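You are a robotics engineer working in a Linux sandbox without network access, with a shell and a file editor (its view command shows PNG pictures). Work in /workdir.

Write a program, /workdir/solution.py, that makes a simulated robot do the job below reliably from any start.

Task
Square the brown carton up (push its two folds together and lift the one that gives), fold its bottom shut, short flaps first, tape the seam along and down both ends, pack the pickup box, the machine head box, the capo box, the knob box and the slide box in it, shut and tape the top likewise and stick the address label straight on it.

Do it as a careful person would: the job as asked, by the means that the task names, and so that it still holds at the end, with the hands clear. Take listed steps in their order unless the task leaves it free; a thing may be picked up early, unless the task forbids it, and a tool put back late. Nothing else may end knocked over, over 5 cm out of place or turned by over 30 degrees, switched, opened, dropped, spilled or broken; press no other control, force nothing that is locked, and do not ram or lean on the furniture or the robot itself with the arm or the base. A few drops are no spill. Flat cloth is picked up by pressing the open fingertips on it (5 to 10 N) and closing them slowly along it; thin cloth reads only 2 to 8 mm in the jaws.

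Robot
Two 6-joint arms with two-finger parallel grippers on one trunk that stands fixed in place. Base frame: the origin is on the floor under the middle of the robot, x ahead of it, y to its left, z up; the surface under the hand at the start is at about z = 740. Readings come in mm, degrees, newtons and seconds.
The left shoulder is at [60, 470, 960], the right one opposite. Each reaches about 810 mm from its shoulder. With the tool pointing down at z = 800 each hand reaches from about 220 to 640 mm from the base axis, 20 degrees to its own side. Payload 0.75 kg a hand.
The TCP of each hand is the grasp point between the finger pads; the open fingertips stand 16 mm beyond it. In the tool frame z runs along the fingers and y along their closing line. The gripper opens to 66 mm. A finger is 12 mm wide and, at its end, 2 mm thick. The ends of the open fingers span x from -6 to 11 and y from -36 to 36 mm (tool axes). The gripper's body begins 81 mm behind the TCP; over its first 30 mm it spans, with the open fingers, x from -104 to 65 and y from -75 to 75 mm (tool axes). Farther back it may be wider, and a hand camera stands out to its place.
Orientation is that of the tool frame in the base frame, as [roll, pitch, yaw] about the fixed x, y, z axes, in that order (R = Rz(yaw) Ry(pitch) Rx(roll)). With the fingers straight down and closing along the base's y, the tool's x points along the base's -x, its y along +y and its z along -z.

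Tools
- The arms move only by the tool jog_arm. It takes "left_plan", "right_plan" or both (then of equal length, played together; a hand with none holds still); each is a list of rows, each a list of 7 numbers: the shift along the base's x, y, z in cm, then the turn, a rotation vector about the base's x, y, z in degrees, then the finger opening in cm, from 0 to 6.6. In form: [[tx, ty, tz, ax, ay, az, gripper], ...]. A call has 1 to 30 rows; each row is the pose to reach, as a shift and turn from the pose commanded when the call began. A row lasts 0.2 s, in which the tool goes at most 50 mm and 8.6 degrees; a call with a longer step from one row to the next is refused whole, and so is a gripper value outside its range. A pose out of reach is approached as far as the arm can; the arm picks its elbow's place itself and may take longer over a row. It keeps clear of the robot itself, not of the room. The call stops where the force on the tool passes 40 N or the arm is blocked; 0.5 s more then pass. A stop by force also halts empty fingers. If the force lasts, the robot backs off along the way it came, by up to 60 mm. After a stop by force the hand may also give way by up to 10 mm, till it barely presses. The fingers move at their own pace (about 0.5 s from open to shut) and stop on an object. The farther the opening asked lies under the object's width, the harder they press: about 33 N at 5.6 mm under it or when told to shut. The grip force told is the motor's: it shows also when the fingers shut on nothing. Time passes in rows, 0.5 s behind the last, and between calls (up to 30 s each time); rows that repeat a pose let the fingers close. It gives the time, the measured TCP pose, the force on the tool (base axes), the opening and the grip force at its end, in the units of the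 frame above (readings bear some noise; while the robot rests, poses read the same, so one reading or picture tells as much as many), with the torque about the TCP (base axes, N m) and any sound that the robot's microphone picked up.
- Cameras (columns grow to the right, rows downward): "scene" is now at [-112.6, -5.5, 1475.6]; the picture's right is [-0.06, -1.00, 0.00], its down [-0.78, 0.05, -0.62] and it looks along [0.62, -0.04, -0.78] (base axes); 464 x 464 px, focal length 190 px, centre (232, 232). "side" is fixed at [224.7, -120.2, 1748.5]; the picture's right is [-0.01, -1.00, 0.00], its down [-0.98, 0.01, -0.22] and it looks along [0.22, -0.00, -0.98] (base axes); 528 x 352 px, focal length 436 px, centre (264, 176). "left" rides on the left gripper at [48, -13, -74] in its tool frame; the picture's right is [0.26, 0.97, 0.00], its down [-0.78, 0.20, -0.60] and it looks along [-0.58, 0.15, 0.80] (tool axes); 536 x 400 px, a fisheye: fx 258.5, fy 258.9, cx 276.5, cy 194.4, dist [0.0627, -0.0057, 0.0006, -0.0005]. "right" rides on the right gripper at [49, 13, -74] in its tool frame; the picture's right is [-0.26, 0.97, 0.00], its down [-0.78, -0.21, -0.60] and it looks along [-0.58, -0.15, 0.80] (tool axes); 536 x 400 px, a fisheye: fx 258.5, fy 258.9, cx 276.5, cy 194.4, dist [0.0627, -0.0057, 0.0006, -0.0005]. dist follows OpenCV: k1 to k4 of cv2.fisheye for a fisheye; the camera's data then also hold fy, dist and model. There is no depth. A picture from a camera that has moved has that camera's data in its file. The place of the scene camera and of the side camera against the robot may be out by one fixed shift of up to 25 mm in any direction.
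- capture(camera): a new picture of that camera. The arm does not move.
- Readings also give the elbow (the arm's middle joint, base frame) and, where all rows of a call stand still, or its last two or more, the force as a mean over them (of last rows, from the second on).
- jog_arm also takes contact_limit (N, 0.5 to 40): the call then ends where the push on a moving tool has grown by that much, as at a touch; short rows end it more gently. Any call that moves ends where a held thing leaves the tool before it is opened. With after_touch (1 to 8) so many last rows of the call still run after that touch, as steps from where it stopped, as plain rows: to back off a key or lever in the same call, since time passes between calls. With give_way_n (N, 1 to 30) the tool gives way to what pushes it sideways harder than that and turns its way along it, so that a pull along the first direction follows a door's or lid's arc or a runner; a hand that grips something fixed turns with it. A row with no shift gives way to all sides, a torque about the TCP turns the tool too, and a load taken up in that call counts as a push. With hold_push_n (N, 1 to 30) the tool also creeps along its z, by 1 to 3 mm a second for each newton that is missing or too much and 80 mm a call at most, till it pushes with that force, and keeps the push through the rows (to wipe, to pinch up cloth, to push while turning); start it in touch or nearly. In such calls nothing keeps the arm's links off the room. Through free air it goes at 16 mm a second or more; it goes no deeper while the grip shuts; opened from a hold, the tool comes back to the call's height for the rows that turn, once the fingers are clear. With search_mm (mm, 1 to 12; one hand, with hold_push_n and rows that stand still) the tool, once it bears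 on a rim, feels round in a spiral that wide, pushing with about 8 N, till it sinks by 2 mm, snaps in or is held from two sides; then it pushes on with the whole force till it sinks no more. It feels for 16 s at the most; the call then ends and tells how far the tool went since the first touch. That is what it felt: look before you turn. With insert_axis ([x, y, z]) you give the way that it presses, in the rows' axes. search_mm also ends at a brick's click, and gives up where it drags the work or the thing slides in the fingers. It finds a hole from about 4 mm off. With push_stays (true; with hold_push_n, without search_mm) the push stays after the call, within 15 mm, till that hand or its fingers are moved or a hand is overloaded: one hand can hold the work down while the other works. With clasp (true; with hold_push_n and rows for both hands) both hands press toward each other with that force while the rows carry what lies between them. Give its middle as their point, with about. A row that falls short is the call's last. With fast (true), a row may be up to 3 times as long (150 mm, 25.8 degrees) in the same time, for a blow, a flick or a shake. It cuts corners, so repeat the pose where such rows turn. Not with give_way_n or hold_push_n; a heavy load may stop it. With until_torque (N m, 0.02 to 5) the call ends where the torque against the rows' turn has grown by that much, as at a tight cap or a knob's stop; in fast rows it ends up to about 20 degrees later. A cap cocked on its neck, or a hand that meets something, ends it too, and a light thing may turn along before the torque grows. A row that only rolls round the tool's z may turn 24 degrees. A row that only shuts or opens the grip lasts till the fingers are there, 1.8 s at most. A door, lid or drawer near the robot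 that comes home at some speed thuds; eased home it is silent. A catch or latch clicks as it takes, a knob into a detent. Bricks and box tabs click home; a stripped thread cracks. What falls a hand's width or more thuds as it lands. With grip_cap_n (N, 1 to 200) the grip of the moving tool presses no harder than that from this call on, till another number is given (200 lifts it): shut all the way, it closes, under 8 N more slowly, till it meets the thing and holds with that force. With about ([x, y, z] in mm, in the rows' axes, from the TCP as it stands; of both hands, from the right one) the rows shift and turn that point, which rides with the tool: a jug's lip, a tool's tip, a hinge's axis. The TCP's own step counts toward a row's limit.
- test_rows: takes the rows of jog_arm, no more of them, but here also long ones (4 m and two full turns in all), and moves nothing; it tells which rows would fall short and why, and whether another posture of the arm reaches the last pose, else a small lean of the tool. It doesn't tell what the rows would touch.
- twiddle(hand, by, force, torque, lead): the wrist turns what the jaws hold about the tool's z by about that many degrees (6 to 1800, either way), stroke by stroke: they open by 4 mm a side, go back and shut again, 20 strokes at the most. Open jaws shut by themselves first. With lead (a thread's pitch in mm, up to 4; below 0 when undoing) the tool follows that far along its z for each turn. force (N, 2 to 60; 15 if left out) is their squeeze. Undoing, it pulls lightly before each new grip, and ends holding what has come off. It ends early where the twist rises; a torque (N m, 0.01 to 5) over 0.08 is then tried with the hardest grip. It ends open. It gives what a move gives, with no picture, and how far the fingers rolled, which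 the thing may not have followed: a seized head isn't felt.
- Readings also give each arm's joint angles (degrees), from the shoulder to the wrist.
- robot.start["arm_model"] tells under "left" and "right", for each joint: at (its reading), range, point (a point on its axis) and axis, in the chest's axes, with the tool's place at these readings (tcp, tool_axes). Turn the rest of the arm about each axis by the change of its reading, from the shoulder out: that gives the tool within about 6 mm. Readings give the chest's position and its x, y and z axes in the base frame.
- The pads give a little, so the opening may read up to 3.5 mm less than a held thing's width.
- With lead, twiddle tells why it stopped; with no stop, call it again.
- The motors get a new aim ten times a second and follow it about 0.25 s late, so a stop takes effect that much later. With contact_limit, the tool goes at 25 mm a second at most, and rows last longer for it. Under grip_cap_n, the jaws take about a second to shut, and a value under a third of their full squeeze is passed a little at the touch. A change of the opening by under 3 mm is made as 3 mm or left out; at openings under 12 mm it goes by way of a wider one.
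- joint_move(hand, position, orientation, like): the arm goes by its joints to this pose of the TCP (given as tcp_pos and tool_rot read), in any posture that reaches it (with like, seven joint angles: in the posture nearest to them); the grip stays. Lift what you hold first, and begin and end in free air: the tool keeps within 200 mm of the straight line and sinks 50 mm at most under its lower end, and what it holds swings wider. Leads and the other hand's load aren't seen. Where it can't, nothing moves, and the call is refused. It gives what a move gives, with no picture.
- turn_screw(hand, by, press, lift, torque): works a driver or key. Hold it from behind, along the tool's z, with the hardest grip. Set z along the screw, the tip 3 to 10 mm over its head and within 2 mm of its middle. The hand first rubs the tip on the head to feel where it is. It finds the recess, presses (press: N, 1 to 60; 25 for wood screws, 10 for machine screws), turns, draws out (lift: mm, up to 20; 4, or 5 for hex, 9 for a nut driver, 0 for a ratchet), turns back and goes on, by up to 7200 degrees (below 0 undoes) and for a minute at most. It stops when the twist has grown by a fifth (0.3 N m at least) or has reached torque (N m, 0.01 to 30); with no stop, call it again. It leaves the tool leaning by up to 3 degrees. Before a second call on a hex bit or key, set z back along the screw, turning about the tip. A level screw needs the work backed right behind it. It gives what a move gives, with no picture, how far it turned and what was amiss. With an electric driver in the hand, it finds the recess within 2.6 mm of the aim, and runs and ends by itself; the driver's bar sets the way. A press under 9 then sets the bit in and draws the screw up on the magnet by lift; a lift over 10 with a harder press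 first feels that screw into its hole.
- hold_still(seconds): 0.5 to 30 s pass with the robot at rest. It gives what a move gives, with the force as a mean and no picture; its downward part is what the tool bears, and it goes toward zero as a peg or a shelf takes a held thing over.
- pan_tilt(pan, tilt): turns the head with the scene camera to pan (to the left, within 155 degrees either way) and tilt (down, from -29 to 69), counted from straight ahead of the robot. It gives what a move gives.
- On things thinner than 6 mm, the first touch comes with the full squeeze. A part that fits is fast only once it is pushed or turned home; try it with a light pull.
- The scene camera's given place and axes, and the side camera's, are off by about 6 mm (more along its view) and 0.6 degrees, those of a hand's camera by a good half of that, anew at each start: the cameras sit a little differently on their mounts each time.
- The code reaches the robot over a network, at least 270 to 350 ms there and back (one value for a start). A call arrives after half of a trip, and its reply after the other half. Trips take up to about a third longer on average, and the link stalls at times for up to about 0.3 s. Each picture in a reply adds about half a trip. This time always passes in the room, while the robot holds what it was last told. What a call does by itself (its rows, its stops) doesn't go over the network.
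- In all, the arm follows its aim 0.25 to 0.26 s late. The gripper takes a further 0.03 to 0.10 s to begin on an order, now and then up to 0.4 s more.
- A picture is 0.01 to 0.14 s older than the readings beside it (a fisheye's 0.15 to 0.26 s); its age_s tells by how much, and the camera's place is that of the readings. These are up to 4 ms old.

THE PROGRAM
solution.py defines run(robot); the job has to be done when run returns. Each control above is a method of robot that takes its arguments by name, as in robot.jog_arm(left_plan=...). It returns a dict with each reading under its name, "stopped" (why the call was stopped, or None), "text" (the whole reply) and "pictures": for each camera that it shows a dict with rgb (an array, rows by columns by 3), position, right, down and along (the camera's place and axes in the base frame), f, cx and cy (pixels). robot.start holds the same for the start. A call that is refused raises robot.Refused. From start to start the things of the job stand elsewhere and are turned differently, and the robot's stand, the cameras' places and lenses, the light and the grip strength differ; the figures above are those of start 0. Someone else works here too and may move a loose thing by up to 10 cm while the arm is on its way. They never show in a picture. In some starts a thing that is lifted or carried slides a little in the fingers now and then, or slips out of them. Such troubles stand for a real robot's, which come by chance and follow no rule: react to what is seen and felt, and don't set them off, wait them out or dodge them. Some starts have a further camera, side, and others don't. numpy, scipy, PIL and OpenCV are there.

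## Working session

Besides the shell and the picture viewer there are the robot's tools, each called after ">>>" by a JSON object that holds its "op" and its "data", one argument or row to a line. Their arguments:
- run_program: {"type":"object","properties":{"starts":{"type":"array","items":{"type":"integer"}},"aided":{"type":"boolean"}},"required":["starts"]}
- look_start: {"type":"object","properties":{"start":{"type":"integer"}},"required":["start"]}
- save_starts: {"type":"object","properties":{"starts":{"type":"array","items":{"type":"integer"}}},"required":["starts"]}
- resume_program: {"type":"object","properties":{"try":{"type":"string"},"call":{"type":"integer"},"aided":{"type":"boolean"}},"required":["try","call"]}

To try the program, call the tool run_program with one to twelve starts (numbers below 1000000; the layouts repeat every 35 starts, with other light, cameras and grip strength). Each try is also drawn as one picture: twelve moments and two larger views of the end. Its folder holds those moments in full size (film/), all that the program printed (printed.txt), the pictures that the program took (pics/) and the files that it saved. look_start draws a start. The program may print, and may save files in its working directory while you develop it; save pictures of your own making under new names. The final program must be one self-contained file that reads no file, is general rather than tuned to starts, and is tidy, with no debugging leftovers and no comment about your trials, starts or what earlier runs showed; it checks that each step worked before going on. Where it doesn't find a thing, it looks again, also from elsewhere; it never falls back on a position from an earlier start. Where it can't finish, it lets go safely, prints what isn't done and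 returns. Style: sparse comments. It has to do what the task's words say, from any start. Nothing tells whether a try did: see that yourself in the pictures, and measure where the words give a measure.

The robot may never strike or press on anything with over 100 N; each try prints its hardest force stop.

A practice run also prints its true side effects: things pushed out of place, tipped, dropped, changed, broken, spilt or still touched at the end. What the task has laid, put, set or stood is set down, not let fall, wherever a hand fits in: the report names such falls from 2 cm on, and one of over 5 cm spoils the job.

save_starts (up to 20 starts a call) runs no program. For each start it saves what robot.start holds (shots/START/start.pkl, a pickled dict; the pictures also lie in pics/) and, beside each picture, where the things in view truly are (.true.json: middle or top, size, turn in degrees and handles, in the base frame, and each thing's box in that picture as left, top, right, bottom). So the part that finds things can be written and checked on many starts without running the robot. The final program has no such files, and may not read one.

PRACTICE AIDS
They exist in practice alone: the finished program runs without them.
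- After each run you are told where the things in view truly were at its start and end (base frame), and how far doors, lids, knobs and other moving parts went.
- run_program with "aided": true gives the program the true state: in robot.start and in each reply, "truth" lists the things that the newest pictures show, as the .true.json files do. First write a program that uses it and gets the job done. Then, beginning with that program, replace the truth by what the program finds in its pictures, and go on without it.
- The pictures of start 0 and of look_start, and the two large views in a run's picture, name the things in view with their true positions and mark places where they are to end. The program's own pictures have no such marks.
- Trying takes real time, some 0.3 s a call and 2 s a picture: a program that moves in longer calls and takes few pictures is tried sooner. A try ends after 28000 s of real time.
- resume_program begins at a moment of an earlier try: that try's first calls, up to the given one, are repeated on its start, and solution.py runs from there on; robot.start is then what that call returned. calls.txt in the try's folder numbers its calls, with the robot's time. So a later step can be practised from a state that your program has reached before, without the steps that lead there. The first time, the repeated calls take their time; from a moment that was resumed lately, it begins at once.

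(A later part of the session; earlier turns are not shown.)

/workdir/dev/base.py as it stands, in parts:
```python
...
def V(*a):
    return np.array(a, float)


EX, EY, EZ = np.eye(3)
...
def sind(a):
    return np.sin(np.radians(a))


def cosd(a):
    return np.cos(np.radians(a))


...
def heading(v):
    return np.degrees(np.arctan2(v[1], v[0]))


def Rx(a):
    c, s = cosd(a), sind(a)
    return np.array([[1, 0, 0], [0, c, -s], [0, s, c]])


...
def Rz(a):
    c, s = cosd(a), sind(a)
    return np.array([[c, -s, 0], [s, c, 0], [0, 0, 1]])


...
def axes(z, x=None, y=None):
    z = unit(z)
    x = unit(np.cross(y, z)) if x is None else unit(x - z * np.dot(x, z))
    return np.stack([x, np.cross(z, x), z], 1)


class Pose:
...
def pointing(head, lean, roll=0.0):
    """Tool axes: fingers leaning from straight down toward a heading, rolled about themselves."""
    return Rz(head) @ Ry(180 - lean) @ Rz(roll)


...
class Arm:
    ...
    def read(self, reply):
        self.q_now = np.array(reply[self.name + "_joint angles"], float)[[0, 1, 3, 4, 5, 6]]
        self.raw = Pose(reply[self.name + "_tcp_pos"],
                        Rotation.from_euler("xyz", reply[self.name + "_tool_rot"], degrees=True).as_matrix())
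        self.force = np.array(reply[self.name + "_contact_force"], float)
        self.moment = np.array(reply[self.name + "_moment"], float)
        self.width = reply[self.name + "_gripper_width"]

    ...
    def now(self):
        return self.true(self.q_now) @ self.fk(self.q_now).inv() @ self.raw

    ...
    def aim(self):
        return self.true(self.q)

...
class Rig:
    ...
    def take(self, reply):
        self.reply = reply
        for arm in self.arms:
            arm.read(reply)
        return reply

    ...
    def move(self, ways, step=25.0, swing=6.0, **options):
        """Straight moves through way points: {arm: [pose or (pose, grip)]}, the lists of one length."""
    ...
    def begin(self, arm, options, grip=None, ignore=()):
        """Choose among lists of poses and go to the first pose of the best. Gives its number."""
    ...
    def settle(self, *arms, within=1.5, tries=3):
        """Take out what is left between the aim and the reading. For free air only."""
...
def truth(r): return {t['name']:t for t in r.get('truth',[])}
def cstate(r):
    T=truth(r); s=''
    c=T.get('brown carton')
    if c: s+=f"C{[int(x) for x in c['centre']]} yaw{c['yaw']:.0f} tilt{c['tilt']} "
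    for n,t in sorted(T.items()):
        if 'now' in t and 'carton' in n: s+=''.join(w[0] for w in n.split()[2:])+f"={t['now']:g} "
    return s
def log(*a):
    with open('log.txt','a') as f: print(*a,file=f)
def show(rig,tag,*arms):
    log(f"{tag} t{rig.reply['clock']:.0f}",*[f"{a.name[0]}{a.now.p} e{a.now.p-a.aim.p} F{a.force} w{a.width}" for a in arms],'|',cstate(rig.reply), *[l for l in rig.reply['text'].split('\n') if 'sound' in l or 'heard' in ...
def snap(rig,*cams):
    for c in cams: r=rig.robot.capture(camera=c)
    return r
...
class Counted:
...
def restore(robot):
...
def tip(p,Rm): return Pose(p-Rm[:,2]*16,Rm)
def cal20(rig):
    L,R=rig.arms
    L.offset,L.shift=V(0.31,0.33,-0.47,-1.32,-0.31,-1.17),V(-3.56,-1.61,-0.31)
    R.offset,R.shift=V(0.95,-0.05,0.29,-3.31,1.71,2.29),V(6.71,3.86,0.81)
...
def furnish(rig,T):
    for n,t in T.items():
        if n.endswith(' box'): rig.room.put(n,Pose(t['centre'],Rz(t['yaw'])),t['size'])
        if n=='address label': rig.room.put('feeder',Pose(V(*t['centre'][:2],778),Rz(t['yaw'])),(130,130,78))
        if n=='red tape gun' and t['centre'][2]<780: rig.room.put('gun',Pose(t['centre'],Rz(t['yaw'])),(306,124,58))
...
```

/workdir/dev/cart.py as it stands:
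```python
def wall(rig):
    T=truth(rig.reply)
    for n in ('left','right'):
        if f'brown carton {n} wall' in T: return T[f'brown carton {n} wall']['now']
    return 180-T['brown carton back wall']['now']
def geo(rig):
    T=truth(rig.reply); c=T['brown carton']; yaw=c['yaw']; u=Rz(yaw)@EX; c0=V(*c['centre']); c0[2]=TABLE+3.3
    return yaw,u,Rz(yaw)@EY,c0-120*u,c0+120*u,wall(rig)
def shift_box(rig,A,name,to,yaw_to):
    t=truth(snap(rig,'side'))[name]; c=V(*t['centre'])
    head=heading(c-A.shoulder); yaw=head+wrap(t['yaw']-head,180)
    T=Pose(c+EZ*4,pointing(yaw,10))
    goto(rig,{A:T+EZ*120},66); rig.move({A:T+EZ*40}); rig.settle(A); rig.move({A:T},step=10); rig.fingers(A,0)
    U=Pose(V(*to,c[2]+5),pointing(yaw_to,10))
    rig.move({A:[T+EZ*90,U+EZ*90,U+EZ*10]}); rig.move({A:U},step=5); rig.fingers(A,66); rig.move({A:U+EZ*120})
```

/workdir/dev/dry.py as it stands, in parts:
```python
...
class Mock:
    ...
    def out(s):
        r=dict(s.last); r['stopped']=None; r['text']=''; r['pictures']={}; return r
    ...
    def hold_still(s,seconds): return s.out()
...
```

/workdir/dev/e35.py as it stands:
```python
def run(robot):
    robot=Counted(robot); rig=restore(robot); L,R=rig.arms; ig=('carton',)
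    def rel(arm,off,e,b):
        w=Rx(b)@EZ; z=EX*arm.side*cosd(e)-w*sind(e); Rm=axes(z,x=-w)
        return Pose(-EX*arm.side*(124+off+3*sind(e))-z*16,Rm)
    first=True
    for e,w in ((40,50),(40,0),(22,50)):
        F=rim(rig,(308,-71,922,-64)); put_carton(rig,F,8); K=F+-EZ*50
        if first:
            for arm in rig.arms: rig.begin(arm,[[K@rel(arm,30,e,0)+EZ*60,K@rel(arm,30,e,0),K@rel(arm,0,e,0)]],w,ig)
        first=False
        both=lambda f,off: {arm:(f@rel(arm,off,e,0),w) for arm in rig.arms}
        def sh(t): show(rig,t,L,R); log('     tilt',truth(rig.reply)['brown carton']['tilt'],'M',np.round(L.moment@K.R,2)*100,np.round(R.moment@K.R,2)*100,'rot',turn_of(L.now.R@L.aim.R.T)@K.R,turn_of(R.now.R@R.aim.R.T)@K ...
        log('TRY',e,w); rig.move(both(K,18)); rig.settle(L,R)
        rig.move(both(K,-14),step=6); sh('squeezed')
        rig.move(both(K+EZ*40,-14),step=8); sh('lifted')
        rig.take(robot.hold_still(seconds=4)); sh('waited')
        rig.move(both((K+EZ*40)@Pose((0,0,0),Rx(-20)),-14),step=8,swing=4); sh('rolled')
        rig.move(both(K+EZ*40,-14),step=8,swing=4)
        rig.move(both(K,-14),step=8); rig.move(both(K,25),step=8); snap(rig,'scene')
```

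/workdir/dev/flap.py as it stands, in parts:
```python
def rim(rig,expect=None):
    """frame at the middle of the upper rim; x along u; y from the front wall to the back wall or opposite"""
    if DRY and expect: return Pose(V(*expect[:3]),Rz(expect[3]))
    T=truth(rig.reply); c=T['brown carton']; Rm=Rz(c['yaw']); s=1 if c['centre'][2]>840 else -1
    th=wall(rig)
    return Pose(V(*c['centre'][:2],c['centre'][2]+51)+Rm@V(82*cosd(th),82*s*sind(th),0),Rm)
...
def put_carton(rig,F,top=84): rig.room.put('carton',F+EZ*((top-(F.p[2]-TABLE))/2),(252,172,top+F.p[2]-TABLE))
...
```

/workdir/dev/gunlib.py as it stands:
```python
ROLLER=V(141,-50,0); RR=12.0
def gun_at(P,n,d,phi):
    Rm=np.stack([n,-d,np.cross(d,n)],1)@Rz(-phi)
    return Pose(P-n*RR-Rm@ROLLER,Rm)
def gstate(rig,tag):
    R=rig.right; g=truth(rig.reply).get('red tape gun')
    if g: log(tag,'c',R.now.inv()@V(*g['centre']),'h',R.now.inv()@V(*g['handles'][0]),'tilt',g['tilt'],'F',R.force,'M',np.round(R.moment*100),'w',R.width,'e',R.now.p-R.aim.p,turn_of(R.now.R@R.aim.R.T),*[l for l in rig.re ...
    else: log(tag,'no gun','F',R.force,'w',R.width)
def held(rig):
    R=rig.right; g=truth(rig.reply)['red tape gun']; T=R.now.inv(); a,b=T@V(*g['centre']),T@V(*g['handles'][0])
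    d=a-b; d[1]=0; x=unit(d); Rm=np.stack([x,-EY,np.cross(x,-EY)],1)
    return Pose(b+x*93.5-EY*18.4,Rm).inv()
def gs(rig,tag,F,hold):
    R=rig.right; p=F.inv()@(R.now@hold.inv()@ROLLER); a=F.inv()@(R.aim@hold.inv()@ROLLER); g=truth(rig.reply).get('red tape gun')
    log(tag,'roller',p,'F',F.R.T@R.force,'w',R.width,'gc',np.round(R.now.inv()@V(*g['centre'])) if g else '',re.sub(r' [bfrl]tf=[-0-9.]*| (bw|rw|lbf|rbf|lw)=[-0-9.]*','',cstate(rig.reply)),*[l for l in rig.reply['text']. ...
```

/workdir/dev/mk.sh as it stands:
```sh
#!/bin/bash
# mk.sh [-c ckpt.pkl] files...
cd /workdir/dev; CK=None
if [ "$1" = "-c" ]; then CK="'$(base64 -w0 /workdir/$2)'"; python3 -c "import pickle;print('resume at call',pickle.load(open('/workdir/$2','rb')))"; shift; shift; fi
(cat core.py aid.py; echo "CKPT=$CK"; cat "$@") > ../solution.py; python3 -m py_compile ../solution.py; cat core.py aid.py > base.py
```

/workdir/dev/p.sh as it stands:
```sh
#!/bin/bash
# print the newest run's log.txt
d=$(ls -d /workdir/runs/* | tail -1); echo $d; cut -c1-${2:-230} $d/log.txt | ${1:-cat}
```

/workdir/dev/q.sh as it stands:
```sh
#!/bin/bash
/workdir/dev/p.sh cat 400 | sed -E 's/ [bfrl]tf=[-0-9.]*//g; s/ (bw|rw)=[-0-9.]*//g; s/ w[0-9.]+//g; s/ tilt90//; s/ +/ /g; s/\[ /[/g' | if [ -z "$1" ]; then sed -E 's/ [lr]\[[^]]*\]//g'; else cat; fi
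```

>>> {"op": "resume_program", "data": {
  "try": "runs/050_start20",
  "call": 251,
  "aided": true
}}

```text
start 20: the program crashed; ended at 481 s after 0 calls; force stops 0; side effects: none; picture: runs/051_start20/film.png
truly, at the start (base frame, mm): brown carton middle [449.0, -114.0, 742.0], turned -72.0 degrees; pickup box middle [465.0, 287.0, 759.0], turned 102.0 degrees; brown carton inside top [407.0, -128.0, 823.0], turned -72.0 degrees; machine head box middle [428.0, 164.0, 756.0], turned 68.0 degrees; capo box middle [327.0, 122.0, 753.0], turned 124.0 degrees; knob box middle [588.0, 58.0, 754.0], turned -26.0 degrees; slide box middle [621.0, -58.0, 756.0], turned -55.0 degrees; address label middle [580.0, 274.0, 815.0], turned -99.0 degrees; brown carton left bottom flap middle [353.0, -104.0, 748.0], turned to 0.0 degrees (shut 90.0, open 0.0); brown carton front bottom flap middle [362.0, -143.0, 742.0], turned to 0.0 degrees (shut 90.0, open 0.0); brown carton left wall middle [436.0, -76.0, 748.0], turned to 2.0 degrees (shut 90.0, open 0.0); brown carton back bottom flap middle [413.0, -295.0, 751.0], turned to 0.0 degrees (shut 90.0, open 0.0); brown carton back wall middle [499.0, -266.0, 751.0], turned to 178.0 degrees (shut 90.0, open 0.0); brown carton left top flap middle [519.0, -49.0, 748.0], turned to 0.0 degrees (shut 90.0, open 0.0); brown carton front top flap middle [536.0, -86.0, 742.0], turned to 0.0 degrees (shut 90.0, open 0.0); brown carton back top flap middle [586.0, -237.0, 751.0], turned to 0.0 degrees (shut 90.0, open 0.0)
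truly, at the end (base frame, mm): brown carton middle [233.0, -104.0, 871.0], turned -64.0 degrees; pickup box middle [465.0, 287.0, 759.0], turned 102.0 degrees; brown carton inside top [307.0, -68.0, 916.0], turned -64.0 degrees; machine head box middle [428.0, 164.0, 756.0], turned 68.0 degrees; capo box middle [327.0, 122.0, 753.0], turned 124.0 degrees; knob box middle [599.0, 59.0, 754.0], turned -21.0 degrees; slide box middle [622.0, -59.0, 756.0], turned -55.0 degrees; address label middle [580.0, 274.0, 815.0], turned -99.0 degrees; brown carton back bottom flap middle [346.0, -55.0, 922.0], turned to 90.3 degrees (shut 90.0, open 0.0); brown carton right bottom flap middle [346.0, -143.0, 918.0], turned to 90.0 degrees (shut 90.0, open 0.0); brown carton back wall middle [383.0, -37.0, 871.0], turned to 92.4 degrees (shut 90.0, open 0.0); red tape gun middle [585.0, -501.0, 769.0], turned 6.0 degrees; brown carton front bottom flap middle [270.0, -86.0, 922.0], turned to 90.3 degrees (shut 90.0, open 0.0); brown carton right wall middle [362.0, -180.0, 871.0], turned to 87.6 degrees (shut 90.0, open 0.0); brown carton left bottom flap middle [271.0, 1.0, 918.0], turned to 90.0 degrees (shut 90.0, open 0.0); brown carton back top flap middle [383.0, -37.0, 780.0], turned to 0.1 degrees (shut 90.0, open 0.0)
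truly, parts that move: brown carton left bottom flap turns from 90 (shut) to 0 (open) degrees: 0 at the start, 0 to 90 on the way, 90 at the end; brown carton front bottom flap turns from 90 (shut) to 0 (open) degrees: 0 at the start, 0 to 90.3 on the way, 90.3 at the end; brown carton left wall turns from 90 (shut) to 0 (open) degrees: 2 at the start, 2 to 87.6 on the way, 87.6 at the end; brown carton back bottom flap turns from 90 (shut) to 0 (open) degrees: 0 at the start, 0 to 90.3 on the way, 90.3 at the end; brown carton back wall turns from 90 (shut) to 0 (open) degrees: 178 at the start, 92.4 to 178 on the way, 92.4 at the end; brown carton left top flap turns from 90 (shut) to 0 (open) degrees: 0 at the start, 0 to 0 on the way, 0 at the end; brown carton front top flap turns from 90 (shut) to 0 (open) degrees: 0 at the start, 0 to 0 on the way, 0 at the end; brown carton back top flap turns from 90 (shut) to 0 (open) degrees: 0 at the start, 0 to 0.1 on the way, 0.1 at the end
Traceback (most recent call last):
  File "solution.py", line 711, in run
    for arm in rig.arms: rig.begin(arm,[[K@rel(arm,30,e,0)+EZ*60,K@rel(arm,30,e,0),K@rel(arm,0,e,0)]],w,ig)
                         ~~~~~~~~~^^^^^^^^^^^^^^^^^^^^^^^^^^^^^^^^^^^^^^^^^^^^^^^^^^^^^^^^^^^^^^^^^^^^^^^^^
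  File "solution.py", line 430, in begin
    raise Trouble(f"the {arm.name} arm can't work at {np.round(options[0][-1].p)}")
<run_path>.Trouble: the left arm can't work at [248.  53. 882.]
```

```bash
cd /workdir; dev/q.sh | sed -E 's/ [a-z]+=[-0-9.]*//g' | cut -c1-170
```

```text
/workdir/runs/051_start20cut: /workdir/runs/051_start20/log.txt: No such file or directory
```

```bash
cd /workdir/dev; python3 - <<'E'
s=open('e35.py').read()
s=s.replace("def rel(arm,off,e,b):","B={L:-35,R:0}; RO={L:0,R:180}\n    def rel(arm,off,e,b):").replace("w=Rx(b)@EZ; z=EX*arm.side*cosd(e)-w*sind(e); Rm=axes(z,x=-w)","w=Rx(B[arm])@EZ; z=EX*arm.side*cosd(e)-w*sind(e); Rm=axes(z,x=-w)@Rz(RO[arm])")
s=s.replace("((40,50),(40,0),(22,50))","((40,50),(40,0),(25,50))")
open('e35.py','w').write(s)
E
./mk.sh -c runs/050_start20/ck_taped.pkl cart.py flap.py gunlib.py f1.py e35.py && python3 dry.py 2>&1 | tail -2
```

```text
resume at call 251
dry ok, clock 556
```

>>> {"op": "resume_program", "data": {
  "try": "runs/050_start20",
  "call": 251,
  "aided": true
}}

```text
start 20: the program ran to its end; ended at 553 s after 36 calls; force stops 1, the hardest at 46 N; side effects: none; picture: runs/052_start20/film.png
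truly, at the start (base frame, mm): brown carton middle [449.0, -114.0, 742.0], turned -72.0 degrees; pickup box middle [465.0, 287.0, 759.0], turned 102.0 degrees; brown carton inside top [407.0, -128.0, 823.0], turned -72.0 degrees; machine head box middle [428.0, 164.0, 756.0], turned 68.0 degrees; capo box middle [327.0, 122.0, 753.0], turned 124.0 degrees; knob box middle [588.0, 58.0, 754.0], turned -26.0 degrees; slide box middle [621.0, -58.0, 756.0], turned -55.0 degrees; address label middle [580.0, 274.0, 815.0], turned -99.0 degrees; brown carton left bottom flap middle [353.0, -104.0, 748.0], turned to 0.0 degrees (shut 90.0, open 0.0); brown carton front bottom flap middle [362.0, -143.0, 742.0], turned to 0.0 degrees (shut 90.0, open 0.0); brown carton left wall middle [436.0, -76.0, 748.0], turned to 2.0 degrees (shut 90.0, open 0.0); brown carton back bottom flap middle [413.0, -295.0, 751.0], turned to 0.0 degrees (shut 90.0, open 0.0); brown carton back wall middle [499.0, -266.0, 751.0], turned to 178.0 degrees (shut 90.0, open 0.0); brown carton left top flap middle [519.0, -49.0, 748.0], turned to 0.0 degrees (shut 90.0, open 0.0); brown carton front top flap middle [536.0, -86.0, 742.0], turned to 0.0 degrees (shut 90.0, open 0.0); brown carton back top flap middle [586.0, -237.0, 751.0], turned to 0.0 degrees (shut 90.0, open 0.0)
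truly, at the end (base frame, mm): brown carton middle [255.0, -127.0, 871.0], turned -59.0 degrees; pickup box middle [465.0, 287.0, 759.0], turned 102.0 degrees; brown carton inside top [326.0, -85.0, 916.0], turned -59.0 degrees; machine head box middle [428.0, 164.0, 756.0], turned 68.0 degrees; capo box middle [327.0, 122.0, 753.0], turned 124.0 degrees; knob box middle [599.0, 59.0, 754.0], turned -21.0 degrees; slide box middle [622.0, -59.0, 756.0], turned -55.0 degrees; address label middle [580.0, 274.0, 815.0], turned -99.0 degrees; brown carton right wall middle [390.0, -193.0, 871.0], turned to 87.6 degrees (shut 90.0, open 0.0); brown carton left wall middle [265.0, 16.0, 871.0], turned to 87.6 degrees (shut 90.0, open 0.0); brown carton right bottom flap middle [370.0, -157.0, 918.0], turned to 89.7 degrees (shut 90.0, open 0.0); brown carton left bottom flap middle [284.0, -19.0, 918.0], turned to 89.7 degrees (shut 90.0, open 0.0); brown carton right top flap middle [390.0, -193.0, 784.0], turned to -0.0 degrees (shut 90.0, open 0.0); brown carton left top flap middle [265.0, 16.0, 784.0], turned to 0.5 degrees (shut 90.0, open 0.0); brown carton back bottom flap middle [364.0, -70.0, 922.0], turned to 89.9 degrees (shut 90.0, open 0.0); brown carton front bottom flap middle [290.0, -107.0, 922.0], turned to 90.0 degrees (shut 90.0, open 0.0)
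truly, parts that move: brown carton left bottom flap turns from 90 (shut) to 0 (open) degrees: 0 at the start, 0 to 90 on the way, 89.7 at the end; brown carton front bottom flap turns from 90 (shut) to 0 (open) degrees: 0 at the start, 0 to 90.3 on the way, 90 at the end; brown carton left wall turns from 90 (shut) to 0 (open) degrees: 2 at the start, 2 to 87.6 on the way, 87.6 at the end; brown carton back bottom flap turns from 90 (shut) to 0 (open) degrees: 0 at the start, 0 to 90.3 on the way, 89.9 at the end; brown carton back wall turns from 90 (shut) to 0 (open) degrees: 178 at the start, 92.4 to 178 on the way, 92.4 at the end; brown carton left top flap turns from 90 (shut) to 0 (open) degrees: 0 at the start, -5.4 to 0.5 on the way, 0.5 at the end; brown carton front top flap turns from 90 (shut) to 0 (open) degrees: 0 at the start, 0 to 1 on the way, 1 at the end; brown carton back top flap turns from 90 (shut) to 0 (open) degrees: 0 at the start, 0 to 0.1 on the way, 0.1 at the end
```

```bash
cd /workdir; dev/q.sh | sed -E 's/ [a-z]+=[-0-9.]*//g' | cut -c1-170
```

```text
/workdir/runs/052_start20
TRY 40 50
squeezed t498 e[-7.1 7.8 -11.9] F[-12.2 22.9 1. ] e[11. -15.2 -2.2] F[12.7 -16. -1.7] | C[234, -108, 871] yaw-62 
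 tilt 90 M [-9. -18. -51.] [-6. 4. 60.] rot [1.4 1.6 -1.5] [0.7 -1.5 -0.9]
lifted t500 e[-7.7 6.1 -13.9] F[-10.7 20. -3.7] e[11.8 -16. -2.7] F[9. -19. -2.4] | C[234, -111, 870] yaw-62 tilt89 
 tilt 89 M [-9. -8. -48.] [6. -12. 46.] rot [1.1 1.6 -2.1] [1.4 -1.9 -0.6]
waited t504 e[-6.5 4.9 -11.2] F[-9.4 20.6 -3.4] e[13.5 -17. -1. ] F[10.9 -19.7 -2.5] | C[235, -111, 870] yaw-62 tilt89 
 tilt 89 M [-10. -4. -41.] [5. -12. 41.] rot [1.2 1.3 -2. ] [1.6 -2. -0.8]
rolled t506 e[-1.2 6.9 -8.2] F[-8.8 17. 3. ] e[11.2 -16. -2.2] F[2.1 -15.3 1.4] | C[227, -117, 862] yaw-63 tilt80 
 tilt 80 M [20. 47. 14.] [6. -15. -24.] rot [-0.3 1.7 0.1] [-0.1 -1.5 -2.1]
STOP stopped in row 5 (left hand): the force on the tool passed its limit at 46 N (the readings are from after the stop); the commanded pose is now the measured one []
TRY 40 0
squeezed t519 e[-7. 7.5 -14.7] F[-11.5 21.2 0.3] e[14. -13.1 1.3] F[12.1 -15.7 -0.6] | C[246, -123, 868] yaw-61 tilt87 
 tilt 87 M [-11. 10. -14.] [-4. 3. 10.] rot [0.5 2. -1.1] [0.7 -1.4 -2.2]
lifted t521 e[-8.2 5.2 -17.4] F[-9.2 18.6 -5.4] e[16.1 -13.4 2. ] F[8.3 -17.6 -1.7] | C[246, -129, 868] yaw-60 tilt85 
 tilt 85 M [-13. 9. -18.] [11. -16. -8.] rot [0.4 2.2 -1.2] [1.2 -1.9 -2. ]
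waited t525 e[-7.6 4. -14.9] F[-9.6 19.1 -5. ] e[17.1 -14.2 3.6] F[12.3 -18.3 -1.1] | C[249, -129, 868] yaw-60 tilt86 
 tilt 86 M [-9. 13. -16.] [2. -4. -2.] rot [0.6 1.9 -1.4] [1.5 -1.9 -2.1]
rolled t527 e[-7.5 3.9 -8.8] F[-11.2 18.2 1.7] e[16. -15.9 -0.2] F[4. -16.9 0.9] | C[251, -128, 869] yaw-60 tilt87 
 tilt 87 M [12. 14. -17.] [5. -8. -8.] rot [0.5 1.2 -1.1] [0.5 -1.8 -2.5]
TRY 25 50
squeezed t538 e[-10. 5.7 -12.5] F[-12.5 23.9 1.4] e[12.5 -14.3 0.9] F[14.9 -18. -0.1] | C[255, -129, 871] yaw-59 
 tilt 90 M [-3. -29. -43.] [-11. 3. 75.] rot [1.1 1.6 -1.4] [0.5 -1.2 -1.9]
lifted t540 e[-10.3 1.6 -17.3] F[-12.2 21.7 -6.2] e[15.6 -16.1 -1.6] F[11.6 -19.3 -2.2] | C[257, -135, 900] yaw-57 tilt89 
 tilt 89 M [-3. -34. -54.] [3. -7. 50.] rot [1.8 2.1 -1.8] [1.1 -1.6 -1.8]
waited t545 e[-10. 0.2 -14.8] F[-12.2 21.5 -5.6] e[16.7 -16.9 -0.2] F[13.6 -20.5 -3. ] | C[258, -135, 902] yaw-57 tilt89 
 tilt 89 M [3. -27. -56.] [-2. -6. 59.] rot [1.8 1.8 -1.8] [1.3 -1.6 -2. ]
rolled t547 e[-9.9 0.5 -7.3] F[-11.8 18.7 2. ] e[14.7 -19. -2.5] F[5.1 -17.4 0.3] | C[260, -133, 926] yaw-58 tilt104 
 tilt 104 M [8. -21. -32.] [12. 12. 38.] rot [1.3 1.2 -1.9] [0.3 -1. -2.2]
```

```bash
cd /workdir/dev; cat > e36.py <<'E'
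def rests(p,Rm,w):
    c=np.array([[x,y,16] for x in (-6,6) for y in (-w/2-2,w/2+2)])@Rm.T
    return Pose(p-c[c[:,2]<c[:,2].min()+1].mean(0),Rm)
def run(robot):
    robot=Counted(robot); rig=Rig(robot); L,R=rig.arms; cal20(rig); furnish(rig,truth(robot.start))
    c=V(449,-114,751); u=Rz(-72)@EX; v=Rz(-72)@EY
    PL=tip(c-u*95-v*30,pointing(-55,15))
    rig.begin(L,[[PL+EZ*60,PL+EZ*20]],30); rig.move({L:PL+EZ*8}); rig.settle(L); rig.move({L:PL+-EZ*24},step=4); show(rig,'hold',L)
    p=c+u*170-v*10; first=True
    for roll in (0,90,160):
        for lean in (0,20,28,34,40,50):
            Rm=pointing(100,lean,roll-0); P=rests(p,Rm,0); d=Rz(100)@EY
            rig.begin(R,[[P+EZ*25,P+EZ*15]],0,('table',)); out=[]
            for z in ((15,-10) if lean==0 else (-10,)):
                rig.move({R:P+(EZ*15-d*30)}); rig.settle(R,tries=1); rig.move({R:P+(EZ*z-d*30)},step=6)
                rig.move({R:P+(EZ*z+d*30)},step=8); f1,e1=R.force,R.now.p-R.aim.p
                rig.move({R:P+(EZ*z-d*30)},step=8); f2,e2=R.force,R.now.p-R.aim.p
                out.append(f"z{z} Ft{(f2-f1)@d/2:.1f} lag{(e2-e1)@d/2:.1f} N{(f1+f2)[2]/2:.1f} dz{(e1+e2)[2]/2:.1f}")
            rig.move({R:P+EZ*25}); log(roll,lean,*out,cstate(rig.reply)[:18])
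E
./mk.sh cart.py flap.py gunlib.py f1.py e36.py && python3 dry.py 2>&1 | tail -2
```

```text
dry ok, clock 235
```

>>> {"op": "run_program", "data": {
  "starts": [20],
  "aided": true
}}

```text
start 20: the program ran to its end; ended at 246 s after 146 calls; force stops 0; side effects: pc carton left is still touched; picture: runs/053_start20/film.png
truly, at the start (base frame, mm): brown carton middle [449.0, -114.0, 742.0], turned -72.0 degrees; pickup box middle [465.0, 287.0, 759.0], turned 102.0 degrees; brown carton inside top [407.0, -128.0, 823.0], turned -72.0 degrees; machine head box middle [428.0, 164.0, 756.0], turned 68.0 degrees; capo box middle [327.0, 122.0, 753.0], turned 124.0 degrees; knob box middle [588.0, 58.0, 754.0], turned -26.0 degrees; slide box middle [621.0, -58.0, 756.0], turned -55.0 degrees; address label middle [580.0, 274.0, 815.0], turned -99.0 degrees; brown carton left bottom flap middle [353.0, -104.0, 748.0], turned to 0.0 degrees (shut 90.0, open 0.0); brown carton front bottom flap middle [362.0, -143.0, 742.0], turned to 0.0 degrees (shut 90.0, open 0.0); brown carton left wall middle [436.0, -76.0, 748.0], turned to 2.0 degrees (shut 90.0, open 0.0); brown carton back bottom flap middle [413.0, -295.0, 751.0], turned to 0.0 degrees (shut 90.0, open 0.0); brown carton back wall middle [499.0, -266.0, 751.0], turned to 178.0 degrees (shut 90.0, open 0.0); brown carton left top flap middle [519.0, -49.0, 748.0], turned to 0.0 degrees (shut 90.0, open 0.0); brown carton front top flap middle [536.0, -86.0, 742.0], turned to 0.0 degrees (shut 90.0, open 0.0); brown carton back top flap middle [586.0, -237.0, 751.0], turned to 0.0 degrees (shut 90.0, open 0.0)
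truly, at the end (base frame, mm): brown carton middle [506.0, -82.0, 742.0], turned -38.0 degrees; pickup box middle [465.0, 287.0, 759.0], turned 102.0 degrees; brown carton inside top [478.0, -117.0, 823.0], turned -38.0 degrees; machine head box middle [428.0, 164.0, 756.0], turned 68.0 degrees; capo box middle [327.0, 122.0, 753.0], turned 124.0 degrees; knob box middle [588.0, 58.0, 754.0], turned -26.0 degrees; slide box middle [652.0, -9.0, 756.0], turned -39.0 degrees; address label middle [580.0, 274.0, 815.0], turned -99.0 degrees; brown carton left wall middle [475.0, -57.0, 748.0], turned to 2.0 degrees (shut 90.0, open 0.0); brown carton left bottom flap middle [420.0, -125.0, 748.0], turned to 0.0 degrees (shut 90.0, open 0.0); brown carton back bottom flap middle [575.0, -253.0, 751.0], turned to 0.4 degrees (shut 90.0, open 0.0); brown carton front bottom flap middle [449.0, -153.0, 742.0], turned to 0.1 degrees (shut 90.0, open 0.0); brown carton left top flap middle [529.0, 12.0, 748.0], turned to 0.0 degrees (shut 90.0, open 0.0); brown carton front top flap middle [563.0, -10.0, 742.0], turned to 0.0 degrees (shut 90.0, open 0.0); brown carton back wall middle [631.0, -181.0, 751.0], turned to 178.0 degrees (shut 90.0, open 0.0); red tape gun middle [584.0, -495.0, 769.0], turned 7.0 degrees
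truly, parts that move: brown carton left bottom flap turns from 90 (shut) to 0 (open) degrees: 0 at the start, 0 to 0 on the way, 0 at the end; brown carton front bottom flap turns from 90 (shut) to 0 (open) degrees: 0 at the start, 0 to 0.1 on the way, 0.1 at the end; brown carton left wall turns from 90 (shut) to 0 (open) degrees: 2 at the start, 2 to 2 on the way, 2 at the end; brown carton back bottom flap turns from 90 (shut) to 0 (open) degrees: 0 at the start, 0 to 0.6 on the way, 0.4 at the end; brown carton back wall turns from 90 (shut) to 0 (open) degrees: 178 at the start, 178 to 178 on the way, 178 at the end; brown carton left top flap turns from 90 (shut) to 0 (open) degrees: 0 at the start, 0 to 0 on the way, 0 at the end; brown carton front top flap turns from 90 (shut) to 0 (open) degrees: 0 at the start, 0 to 0.1 on the way, 0 at the end; brown carton back top flap turns from 90 (shut) to 0 (open) degrees: 0 at the start, -1.4 to 0 on the way, -1.3 at the end
```

```bash
cd /workdir; dev/q.sh | sed -E 's/ [a-z]+=[-0-9.]*//g' | cut -c1-170
```

```text
/workdir/runs/053_start20
hold t10 e[5.6 -8.2 24. ] F[-6.7 9.7 17.6] | C[456, -123, 742] yaw-72 tilt0 
0 0 z15 Ft5.3 lag0.5 N-0.4 dz-0.2 z-10 Ft10.8 lag4.3 N10.2 dz12.4 C[468, -121, 742] 
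0 20 z-10 Ft11.3 lag5.8 N11.4 dz13.4 C[476, -116, 742] 
0 28 z-10 Ft12.6 lag5.4 N12.8 dz13.9 C[481, -111, 742] 
0 34 z-10 Ft11.4 lag5.9 N12.1 dz14.3 C[487, -106, 742] 
0 40 z-10 Ft12.4 lag6.2 N12.8 dz14.3 C[493, -100, 742] 
0 50 z-10 Ft7.2 lag5.7 N2.4 dz7.1 C[505, -84, 742] y
90 0 z15 Ft5.1 lag1.2 N-0.8 dz0.6 z-10 Ft6.4 lag1.9 N0.1 dz0.3 C[506, -81, 742] y
90 20 z-10 Ft5.2 lag0.4 N0.8 dz0.6 C[506, -81, 742] y
90 28 z-10 Ft6.9 lag1.3 N1.7 dz-0.1 C[506, -81, 742] y
90 34 z-10 Ft8.5 lag2.6 N3.0 dz-0.1 C[506, -82, 742] y
90 40 z-10 Ft6.3 lag1.9 N1.4 dz-0.1 C[506, -82, 742] y
90 50 z-10 Ft5.2 lag1.0 N0.4 dz-0.0 C[506, -82, 742] y
160 0 z15 Ft5.3 lag0.4 N-1.0 dz0.7 z-10 Ft5.3 lag0.1 N0.1 dz0.2 C[506, -82, 742] y
160 20 z-10 Ft6.7 lag1.8 N1.8 dz-1.0 C[506, -81, 742] y
160 28 z-10 Ft4.7 lag1.1 N-0.5 dz-0.8 C[506, -82, 742] y
160 34 z-10 Ft4.9 lag0.4 N-0.6 dz-0.7 C[506, -82, 742] y
160 40 z-10 Ft4.0 lag0.7 N-0.4 dz-0.7 C[506, -82, 742] y
160 50 z-10 Ft4.5 lag1.3 N-0.3 dz1.5 C[506, -82, 742] y
```

```bash
cd /workdir/dev; cat > e35.py <<'E'
def run(robot):
    robot=Counted(robot); rig=restore(robot); L,R=rig.arms; ig=('carton',)
    def rel(arm,off,e,b,ro):
        w=Rx(b)@EZ; z=EX*arm.side*cosd(e)-w*sind(e); Rm=axes(z,x=-w)@Rz(ro)
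        return Pose(-EX*arm.side*(124+off+4*sind(e))-z*16,Rm)
    for e,w,sq,ros in ((15,50,10,(0,180)),(25,50,10,(0,180)),(33,50,10,(0,180)),(42,50,10,(0,180)),(42,50,4,(0,180)),(42,0,10,(90,-90)),(25,0,10,(90,-90))):
        snap(rig,'scene'); rig.take(robot.hold_still(seconds=0.5))
        F=rim(rig,(382,-171,922,-68)); put_carton(rig,F,8); K=F+-EZ*55; got={}
        keys=[(e,b,ro) for b in (0,-25,25,-45) for ro in ros]
        try:
            for arm in rig.arms: got[arm]=keys[rig.begin(arm,[[K@rel(arm,25,*k),K@rel(arm,0,*k),K@rel(arm,0,*k)+EZ*40] for k in keys],w,ig)]
        except Trouble as t: log(t); continue
        both=lambda f,off: {arm:(f@rel(arm,off,*got[arm]),w) for arm in rig.arms}
        log('TRY',w,sq,got[L],got[R]); rig.move(both(K,18)); rig.settle(L,R)
        rig.move(both(K,-sq),step=6); show(rig,'squeezed',L,R)
        rig.move(both(K+EZ*35,-sq),step=8); show(rig,'lifted',L,R)
        rig.move(both(K+EZ*5,-sq),step=8); rig.move(both(K+EZ*5,25),step=8)
E
./mk.sh -c runs/050_start20/ck_side.pkl cart.py flap.py gunlib.py f1.py e35.py && python3 dry.py 2>&1 | tail -2; grep -v "^sq\|^lif" /tmp/dry/log.txt
```

```text
resume at call 264
dry ok, clock 643
TRY 50 10 (15, -45, 0) (15, -45, 0)
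TRY 50 10 (25, -25, 0) (25, -45, 0)
TRY 50 10 (33, -25, 0) (33, -25, 0)
TRY 50 10 (42, -25, 0) (42, -25, 0)
TRY 50 4 (42, -25, 0) (42, -25, 0)
TRY 0 10 (42, -45, 90) (42, 25, 90)
TRY 0 10 (25, -45, 90) (25, 25, 90)
```

>>> {"op": "resume_program", "data": {
  "try": "runs/050_start20",
  "call": 264,
  "aided": true
}}

```text
start 20: the program ran to its end; ended at 632 s after 73 calls; force stops 0; side effects: none; picture: runs/054_start20/film.png
truly, at the start (base frame, mm): brown carton middle [449.0, -114.0, 742.0], turned -72.0 degrees; pickup box middle [465.0, 287.0, 759.0], turned 102.0 degrees; brown carton inside top [407.0, -128.0, 823.0], turned -72.0 degrees; machine head box middle [428.0, 164.0, 756.0], turned 68.0 degrees; capo box middle [327.0, 122.0, 753.0], turned 124.0 degrees; knob box middle [588.0, 58.0, 754.0], turned -26.0 degrees; slide box middle [621.0, -58.0, 756.0], turned -55.0 degrees; address label middle [580.0, 274.0, 815.0], turned -99.0 degrees; brown carton left bottom flap middle [353.0, -104.0, 748.0], turned to 0.0 degrees (shut 90.0, open 0.0); brown carton front bottom flap middle [362.0, -143.0, 742.0], turned to 0.0 degrees (shut 90.0, open 0.0); brown carton left wall middle [436.0, -76.0, 748.0], turned to 2.0 degrees (shut 90.0, open 0.0); brown carton back bottom flap middle [413.0, -295.0, 751.0], turned to 0.0 degrees (shut 90.0, open 0.0); brown carton back wall middle [499.0, -266.0, 751.0], turned to 178.0 degrees (shut 90.0, open 0.0); brown carton left top flap middle [519.0, -49.0, 748.0], turned to 0.0 degrees (shut 90.0, open 0.0); brown carton front top flap middle [536.0, -86.0, 742.0], turned to 0.0 degrees (shut 90.0, open 0.0); brown carton back top flap middle [586.0, -237.0, 751.0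], turned to 0.0 degrees (shut 90.0, open 0.0)
truly, at the end (base frame, mm): brown carton middle [308.0, -237.0, 871.0], turned -58.0 degrees; pickup box middle [465.0, 287.0, 759.0], turned 102.0 degrees; brown carton inside top [378.0, -194.0, 916.0], turned -58.0 degrees; machine head box middle [428.0, 164.0, 756.0], turned 68.0 degrees; capo box middle [327.0, 122.0, 753.0], turned 124.0 degrees; knob box middle [599.0, 59.0, 754.0], turned -21.0 degrees; slide box middle [622.0, -59.0, 756.0], turned -55.0 degrees; address label middle [580.0, 274.0, 815.0], turned -99.0 degrees; brown carton right wall middle [444.0, -300.0, 871.0], turned to 87.6 degrees (shut 90.0, open 0.0); brown carton left wall middle [315.0, -93.0, 871.0], turned to 87.6 degrees (shut 90.0, open 0.0); brown carton right bottom flap middle [424.0, -265.0, 918.0], turned to 89.7 degrees (shut 90.0, open 0.0); brown carton left bottom flap middle [335.0, -128.0, 918.0], turned to 89.7 degrees (shut 90.0, open 0.0); brown carton right top flap middle [443.0, -299.0, 784.0], turned to 1.3 degrees (shut 90.0, open 0.0); brown carton left top flap middle [316.0, -94.0, 784.0], turned to 0.8 degrees (shut 90.0, open 0.0); brown carton back bottom flap middle [416.0, -178.0, 922.0], turned to 89.9 degrees (shut 90.0, open 0.0); brown carton front bottom flap middle [343.0, -216.0, 922.0], turned to 90.0 degrees (shut 90.0, open 0.0)
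truly, parts that move: brown carton left bottom flap turns from 90 (shut) to 0 (open) degrees: 0 at the start, 0 to 90 on the way, 89.7 at the end; brown carton front bottom flap turns from 90 (shut) to 0 (open) degrees: 0 at the start, 0 to 90.3 on the way, 90 at the end; brown carton left wall turns from 90 (shut) to 0 (open) degrees: 2 at the start, 2 to 87.6 on the way, 87.6 at the end; brown carton back bottom flap turns from 90 (shut) to 0 (open) degrees: 0 at the start, 0 to 90.3 on the way, 89.9 at the end; brown carton back wall turns from 90 (shut) to 0 (open) degrees: 178 at the start, 92.4 to 178 on the way, 92.4 at the end; brown carton left top flap turns from 90 (shut) to 0 (open) degrees: 0 at the start, 0 to 0.8 on the way, 0.8 at the end; brown carton front top flap turns from 90 (shut) to 0 (open) degrees: 0 at the start, -0.6 to 1 on the way, -0.6 at the end; brown carton back top flap turns from 90 (shut) to 0 (open) degrees: 0 at the start, 0 to 1.1 on the way, 1.1 at the end
```

```bash
cd /workdir; dev/q.sh | sed -E 's/ [a-z]+=[-0-9.]*//g' | cut -c1-170
```

```text
/workdir/runs/054_start20
TRY 50 10 (15, -45, 0) (15, -45, 0)
squeezed t542 e[-2.1 4.4 -6. ] F[-8.9 18.4 1.9] e[6.5 -10.4 3.1] F[10.7 -14.4 -3. ] | C[306, -210, 871] yaw-65 
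lifted t543 e[-2.5 3.7 -6.5] F[-2.4 10.3 -3.6] e[4.9 -11.7 3.1] F[10.9 -14.3 -2.3] | C[306, -211, 873] yaw-65 
TRY 50 10 (25, -45, 0) (25, -25, 0)
squeezed t557 e[-2.2 3. -8.3] F[-8.5 19.6 2. ] e[4.8 -12.1 -0.2] F[11.2 -14.3 -2.5] | C[306, -215, 871] yaw-65 
lifted t559 e[-1.8 1.8 -8. ] F[-3. 11.4 -3.4] e[2.4 -14.5 0.5] F[5. -14.3 -2.7] | C[306, -216, 871] yaw-65 
TRY 50 10 (33, -45, 0) (33, -25, 0)
squeezed t570 e[-4.8 1.7 -5.8] F[-8.2 16.5 2. ] e[4.7 -11.4 0.6] F[11.4 -11.2 -2.4] | C[307, -221, 871] yaw-62 
lifted t572 e[-4.3 0.5 -2.8] F[-3.7 9.9 -2.9] e[5.1 -12.8 0.4] F[4.7 -9.8 -2.7] | C[307, -222, 871] yaw-62 
TRY 50 10 (42, -45, 0) (42, -25, 0)
squeezed t584 e[-5.8 2.8 -6. ] F[-7.9 13.8 1.9] e[4.6 -9.4 -0.6] F[10.8 -9.4 -1.5] | C[307, -225, 871] yaw-60 
lifted t586 e[-5.4 1.6 -5.1] F[-5.4 9.2 -3.5] e[4.6 -10.9 -0.4] F[6.5 -9.6 -2. ] | C[307, -226, 871] yaw-60 
TRY 50 4 (42, -45, 0) (42, -25, 0)
squeezed t596 e[-2.6 0.8 -3.2] F[-5. 8.9 1.2] e[0.8 -2.2 0.2] F[9.5 -2.8 -1.2] | C[308, -227, 871] yaw-59 
lifted t598 e[-3.1 -0.4 -2.1] F[-1.6 4.7 -2.1] e[0.8 -3.1 0.3] F[1.4 -4.5 -2.4] | C[308, -228, 871] yaw-58 
TRY 0 10 (42, -45, 90) (42, 25, 90)
squeezed t614 e[-2.6 1.9 -2.2] F[-8.2 15.2 3.9] e[5.7 -8.4 0.8] F[10.8 -9.7 -0.5] | C[309, -235, 872] yaw-59 
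lifted t616 e[-4. 1.3 -7.7] F[-4.9 8.5 -4.3] e[5.9 -8.3 0.7] F[4.9 -6.9 -3.3] | C[309, -236, 902] yaw-59 tilt89 
TRY 0 10 (25, -45, 90) (25, 25, 90)
squeezed t627 e[-4.1 2.3 -9. ] F[-9.3 14.7 1.2] e[6.7 -8.4 1.9] F[11.2 -11.3 -1.8] | C[309, -238, 871] yaw-58 
lifted t629 e[-3.9 0.6 -8.3] F[-3.4 8.2 -3.9] e[6.1 -10.7 1.6] F[5.3 -10.7 -2.1] | C[309, -240, 872] yaw-58 
```

```bash
cd /workdir/dev; cat > e37.py <<'E'
def rests(p,Rm,w):
    c=np.array([[x,y,16] for x in (-6,6) for y in (-w/2-2,w/2+2)])@Rm.T
    return Pose(p-c[c[:,2]<c[:,2].min()+1].mean(0),Rm)
def run(robot):
    robot=Counted(robot); rig=restore(robot); L,R=rig.arms; ig=('carton',)
    def look_():
        snap(rig,'scene'); rig.take(robot.hold_still(seconds=0.5)); F=rim(rig,(382,-171,922,-68)); put_carton(rig,F,8); return F
    def rel(arm,off,e,b,ro):
        w=Rx(b)@EZ; z=EX*arm.side*cosd(e)-w*sind(e); Rm=axes(z,x=-w)@Rz(ro)
        return Pose(-EX*arm.side*(124+off+4*sind(e))-z*16,Rm)
    for e,w,sq,ros,h,y in ((42,0,10,(90,-90),55,0),(25,50,10,(0,180),30,0),(25,0,10,(0,180),70,40),(50,0,10,(90,-90),55,0),(25,50,22,(0,180),55,0)):
        F=look_(); K=F+(-EZ*h+F.R[:,1]*y); got={}
        keys=[(e,b,ro) for b in (0,-25,25,-45) for ro in ros]
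        try:
            for arm in rig.arms: got[arm]=keys[rig.begin(arm,[[K@rel(arm,25,*k),K@rel(arm,0,*k),K@rel(arm,0,*k)+EZ*40] for k in keys],w,ig)]
        except Trouble as t: log(t); continue
        both=lambda f,off: {arm:(f@rel(arm,off,*got[arm]),w) for arm in rig.arms}
        rig.move(both(K,18)); rig.settle(L,R)
        rig.move(both(K,-sq),step=6); out=[]; z0=(L.now.p[2],R.now.p[2])
        for z in (5,10,16,24):
            rig.move(both(K+EZ*z,-sq),step=2); c=truth(rig.reply)['brown carton']; out.append(f"{L.now.p[2]-z0[0]:.0f},{R.now.p[2]-z0[1]:.0f}>{c['centre'][2]-871:.0f}")
        log('TRY',w,sq,h,y,got[L],got[R],*out,'span',(R.now@V(0,0,16)-L.now@V(0,0,16))@F.R[:,0])
        rig.move(both(K+EZ*3,-sq),step=8); rig.move(both(K+EZ*3,25),step=8)
    rig.move({L:L.aim+EZ*120}); rig.move({L:L.aim+V(0,150,0)}); rig.move({R:R.aim+EZ*120}); s=1
    for w,lean,roll in ((0,0,0),(50,0,0),(0,25,0),(0,45,0),(50,45,0),(0,45,90)):
        F=look_(); u=F.R[:,0]; P=rests(F@V(0,-36,2),pointing(heading(u)+150,lean,roll),w)
        try: rig.begin(R,[[P+EZ*30,P+EZ*15]],w,ig)
        except Trouble as t: log(t); continue
        rig.settle(R); rig.move({R:P+-EZ*8},step=5); out=[]
        for d in (30,-10):
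            c0=V(*truth(rig.reply)['brown carton']['centre']); p0=R.now.p
            rig.move({R:P+(u*d-EZ*8)},step=5); out.append(f"hand{(R.now.p-p0)@u:.0f} carton{(V(*truth(rig.reply)['brown carton']['centre'])-c0)@u:.0f} N{R.force[2]:.0f}")
        log('DRAG',w,lean,roll,*out); rig.move({R:R.aim+EZ*40})
E
./mk.sh -c runs/050_start20/ck_side.pkl cart.py flap.py gunlib.py f1.py e37.py && python3 dry.py 2>&1 | tail -2; grep -c . /tmp/dry/log.txt; grep "can't" /tmp/dry/log.txt
```

```text
resume at call 264
dry ok, clock 747
11
```

>>> {"op": "resume_program", "data": {
  "try": "runs/050_start20",
  "call": 264,
  "aided": true
}}

```text
start 20: the program ran to its end; ended at 741 s after 124 calls; force stops 0; side effects: none; picture: runs/055_start20/film.png
truly, at the start (base frame, mm): brown carton middle [449.0, -114.0, 742.0], turned -72.0 degrees; pickup box middle [465.0, 287.0, 759.0], turned 102.0 degrees; brown carton inside top [407.0, -128.0, 823.0], turned -72.0 degrees; machine head box middle [428.0, 164.0, 756.0], turned 68.0 degrees; capo box middle [327.0, 122.0, 753.0], turned 124.0 degrees; knob box middle [588.0, 58.0, 754.0], turned -26.0 degrees; slide box middle [621.0, -58.0, 756.0], turned -55.0 degrees; address label middle [580.0, 274.0, 815.0], turned -99.0 degrees; brown carton left bottom flap middle [353.0, -104.0, 748.0], turned to 0.0 degrees (shut 90.0, open 0.0); brown carton front bottom flap middle [362.0, -143.0, 742.0], turned to 0.0 degrees (shut 90.0, open 0.0); brown carton left wall middle [436.0, -76.0, 748.0], turned to 2.0 degrees (shut 90.0, open 0.0); brown carton back bottom flap middle [413.0, -295.0, 751.0], turned to 0.0 degrees (shut 90.0, open 0.0); brown carton back wall middle [499.0, -266.0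, 751.0], turned to 178.0 degrees (shut 90.0, open 0.0); brown carton left top flap middle [519.0, -49.0, 748.0], turned to 0.0 degrees (shut 90.0, open 0.0); brown carton front top flap middle [536.0, -86.0, 742.0], turned to 0.0 degrees (shut 90.0, open 0.0); brown carton back top flap middle [586.0, -237.0, 751.0], turned to 0.0 degrees (shut 90.0, open 0.0)
truly, at the end (base frame, mm): brown carton middle [311.0, -196.0, 871.0], turned -63.0 degrees; pickup box middle [465.0, 287.0, 759.0], turned 102.0 degrees; brown carton inside top [383.0, -158.0, 916.0], turned -63.0 degrees; machine head box middle [428.0, 164.0, 756.0], turned 68.0 degrees; capo box middle [327.0, 122.0, 753.0], turned 124.0 degrees; knob box middle [599.0, 59.0, 754.0], turned -21.0 degrees; slide box middle [622.0, -59.0, 756.0], turned -55.0 degrees; address label middle [580.0, 274.0, 815.0], turned -99.0 degrees; brown carton front bottom flap middle [347.0, -177.0, 922.0], turned to 90.0 degrees (shut 90.0, open 0.0); brown carton back bottom flap middle [423.0, -145.0, 922.0], turned to 89.5 degrees (shut 90.0, open 0.0); brown carton left bottom flap middle [346.0, -90.0, 918.0], turned to 89.7 degrees (shut 90.0, open 0.0); brown carton right bottom flap middle [423.0, -232.0, 918.0], turned to 89.7 degrees (shut 90.0, open 0.0); brown carton back wall middle [459.0, -126.0, 871.0], turned to 92.4 degrees (shut 90.0, open 0.0); brown carton left wall middle [329.0, -53.0, 871.0], turned to 87.6 degrees (shut 90.0, open 0.0); brown carton right wall middle [441.0, -269.0, 871.0], turned to 87.6 degrees (shut 90.0, open 0.0); brown carton front top flap middle [311.0, -196.0, 780.0], turned to 0.4 degrees (shut 90.0, open 0.0)
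truly, parts that move: brown carton left bottom flap turns from 90 (shut) to 0 (open) degrees: 0 at the start, 0 to 89.9 on the way, 89.7 at the end; brown carton front bottom flap turns from 90 (shut) to 0 (open) degrees: 0 at the start, 0 to 90.2 on the way, 90 at the end; brown carton left wall turns from 90 (shut) to 0 (open) degrees: 2 at the start, 2 to 87.6 on the way, 87.6 at the end; brown carton back bottom flap turns from 90 (shut) to 0 (open) degrees: 0 at the start, 0 to 90.2 on the way, 89.5 at the end; brown carton back wall turns from 90 (shut) to 0 (open) degrees: 178 at the start, 92.4 to 178 on the way, 92.4 at the end; brown carton left top flap turns from 90 (shut) to 0 (open) degrees: 0 at the start, 0 to 0.8 on the way, 0.7 at the end; brown carton front top flap turns from 90 (shut) to 0 (open) degrees: 0 at the start, -3.8 to 0.4 on the way, 0.4 at the end; brown carton back top flap turns from 90 (shut) to 0 (open) degrees: 0 at the start, 0 to 1 on the way, 0.6 at the end
```

```bash
cd /workdir; dev/p.sh cat 200
```

```text
/workdir/runs/055_start20
TRY 0 10 55 0 (42, -45, 90) (42, 25, -90) -0,4>2 5,10>7 12,16>14 20,24>22 span 246.50428575534687
TRY 50 10 30 0 (25, -25, 0) (25, -25, 180) 3,5>4 9,9>6 16,14>8 23,23>18 span 250.06817270571335
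TRY 0 10 70 40 (25, -25, 0) (25, 0, 0) 3,5>0 9,10>0 16,16>1 23,23>1 span 247.45813684241725
TRY 0 10 55 0 (50, -45, 90) (50, 25, 90) 0,2>1 5,10>7 10,15>12 20,24>21 span 247.3992000575572
TRY 50 22 55 0 (25, -45, 0) (25, -25, 0) -1,6>5 3,11>6 8,16>6 18,23>5 span 247.47911143270622
DRAG 0 0 0 hand28 carton28 N7 hand-31 carton-30 N12
DRAG 50 0 0 hand23 carton22 N8 hand-29 carton-29 N12
DRAG 0 25 0 hand23 carton24 N7 hand-29 carton-29 N12
DRAG 0 45 0 hand28 carton0 N12 hand-39 carton0 N6
DRAG 50 45 0 hand32 carton0 N12 hand-40 carton0 N6
DRAG 0 45 90 hand26 carton-0 N7 hand-35 carton-1 N4
```

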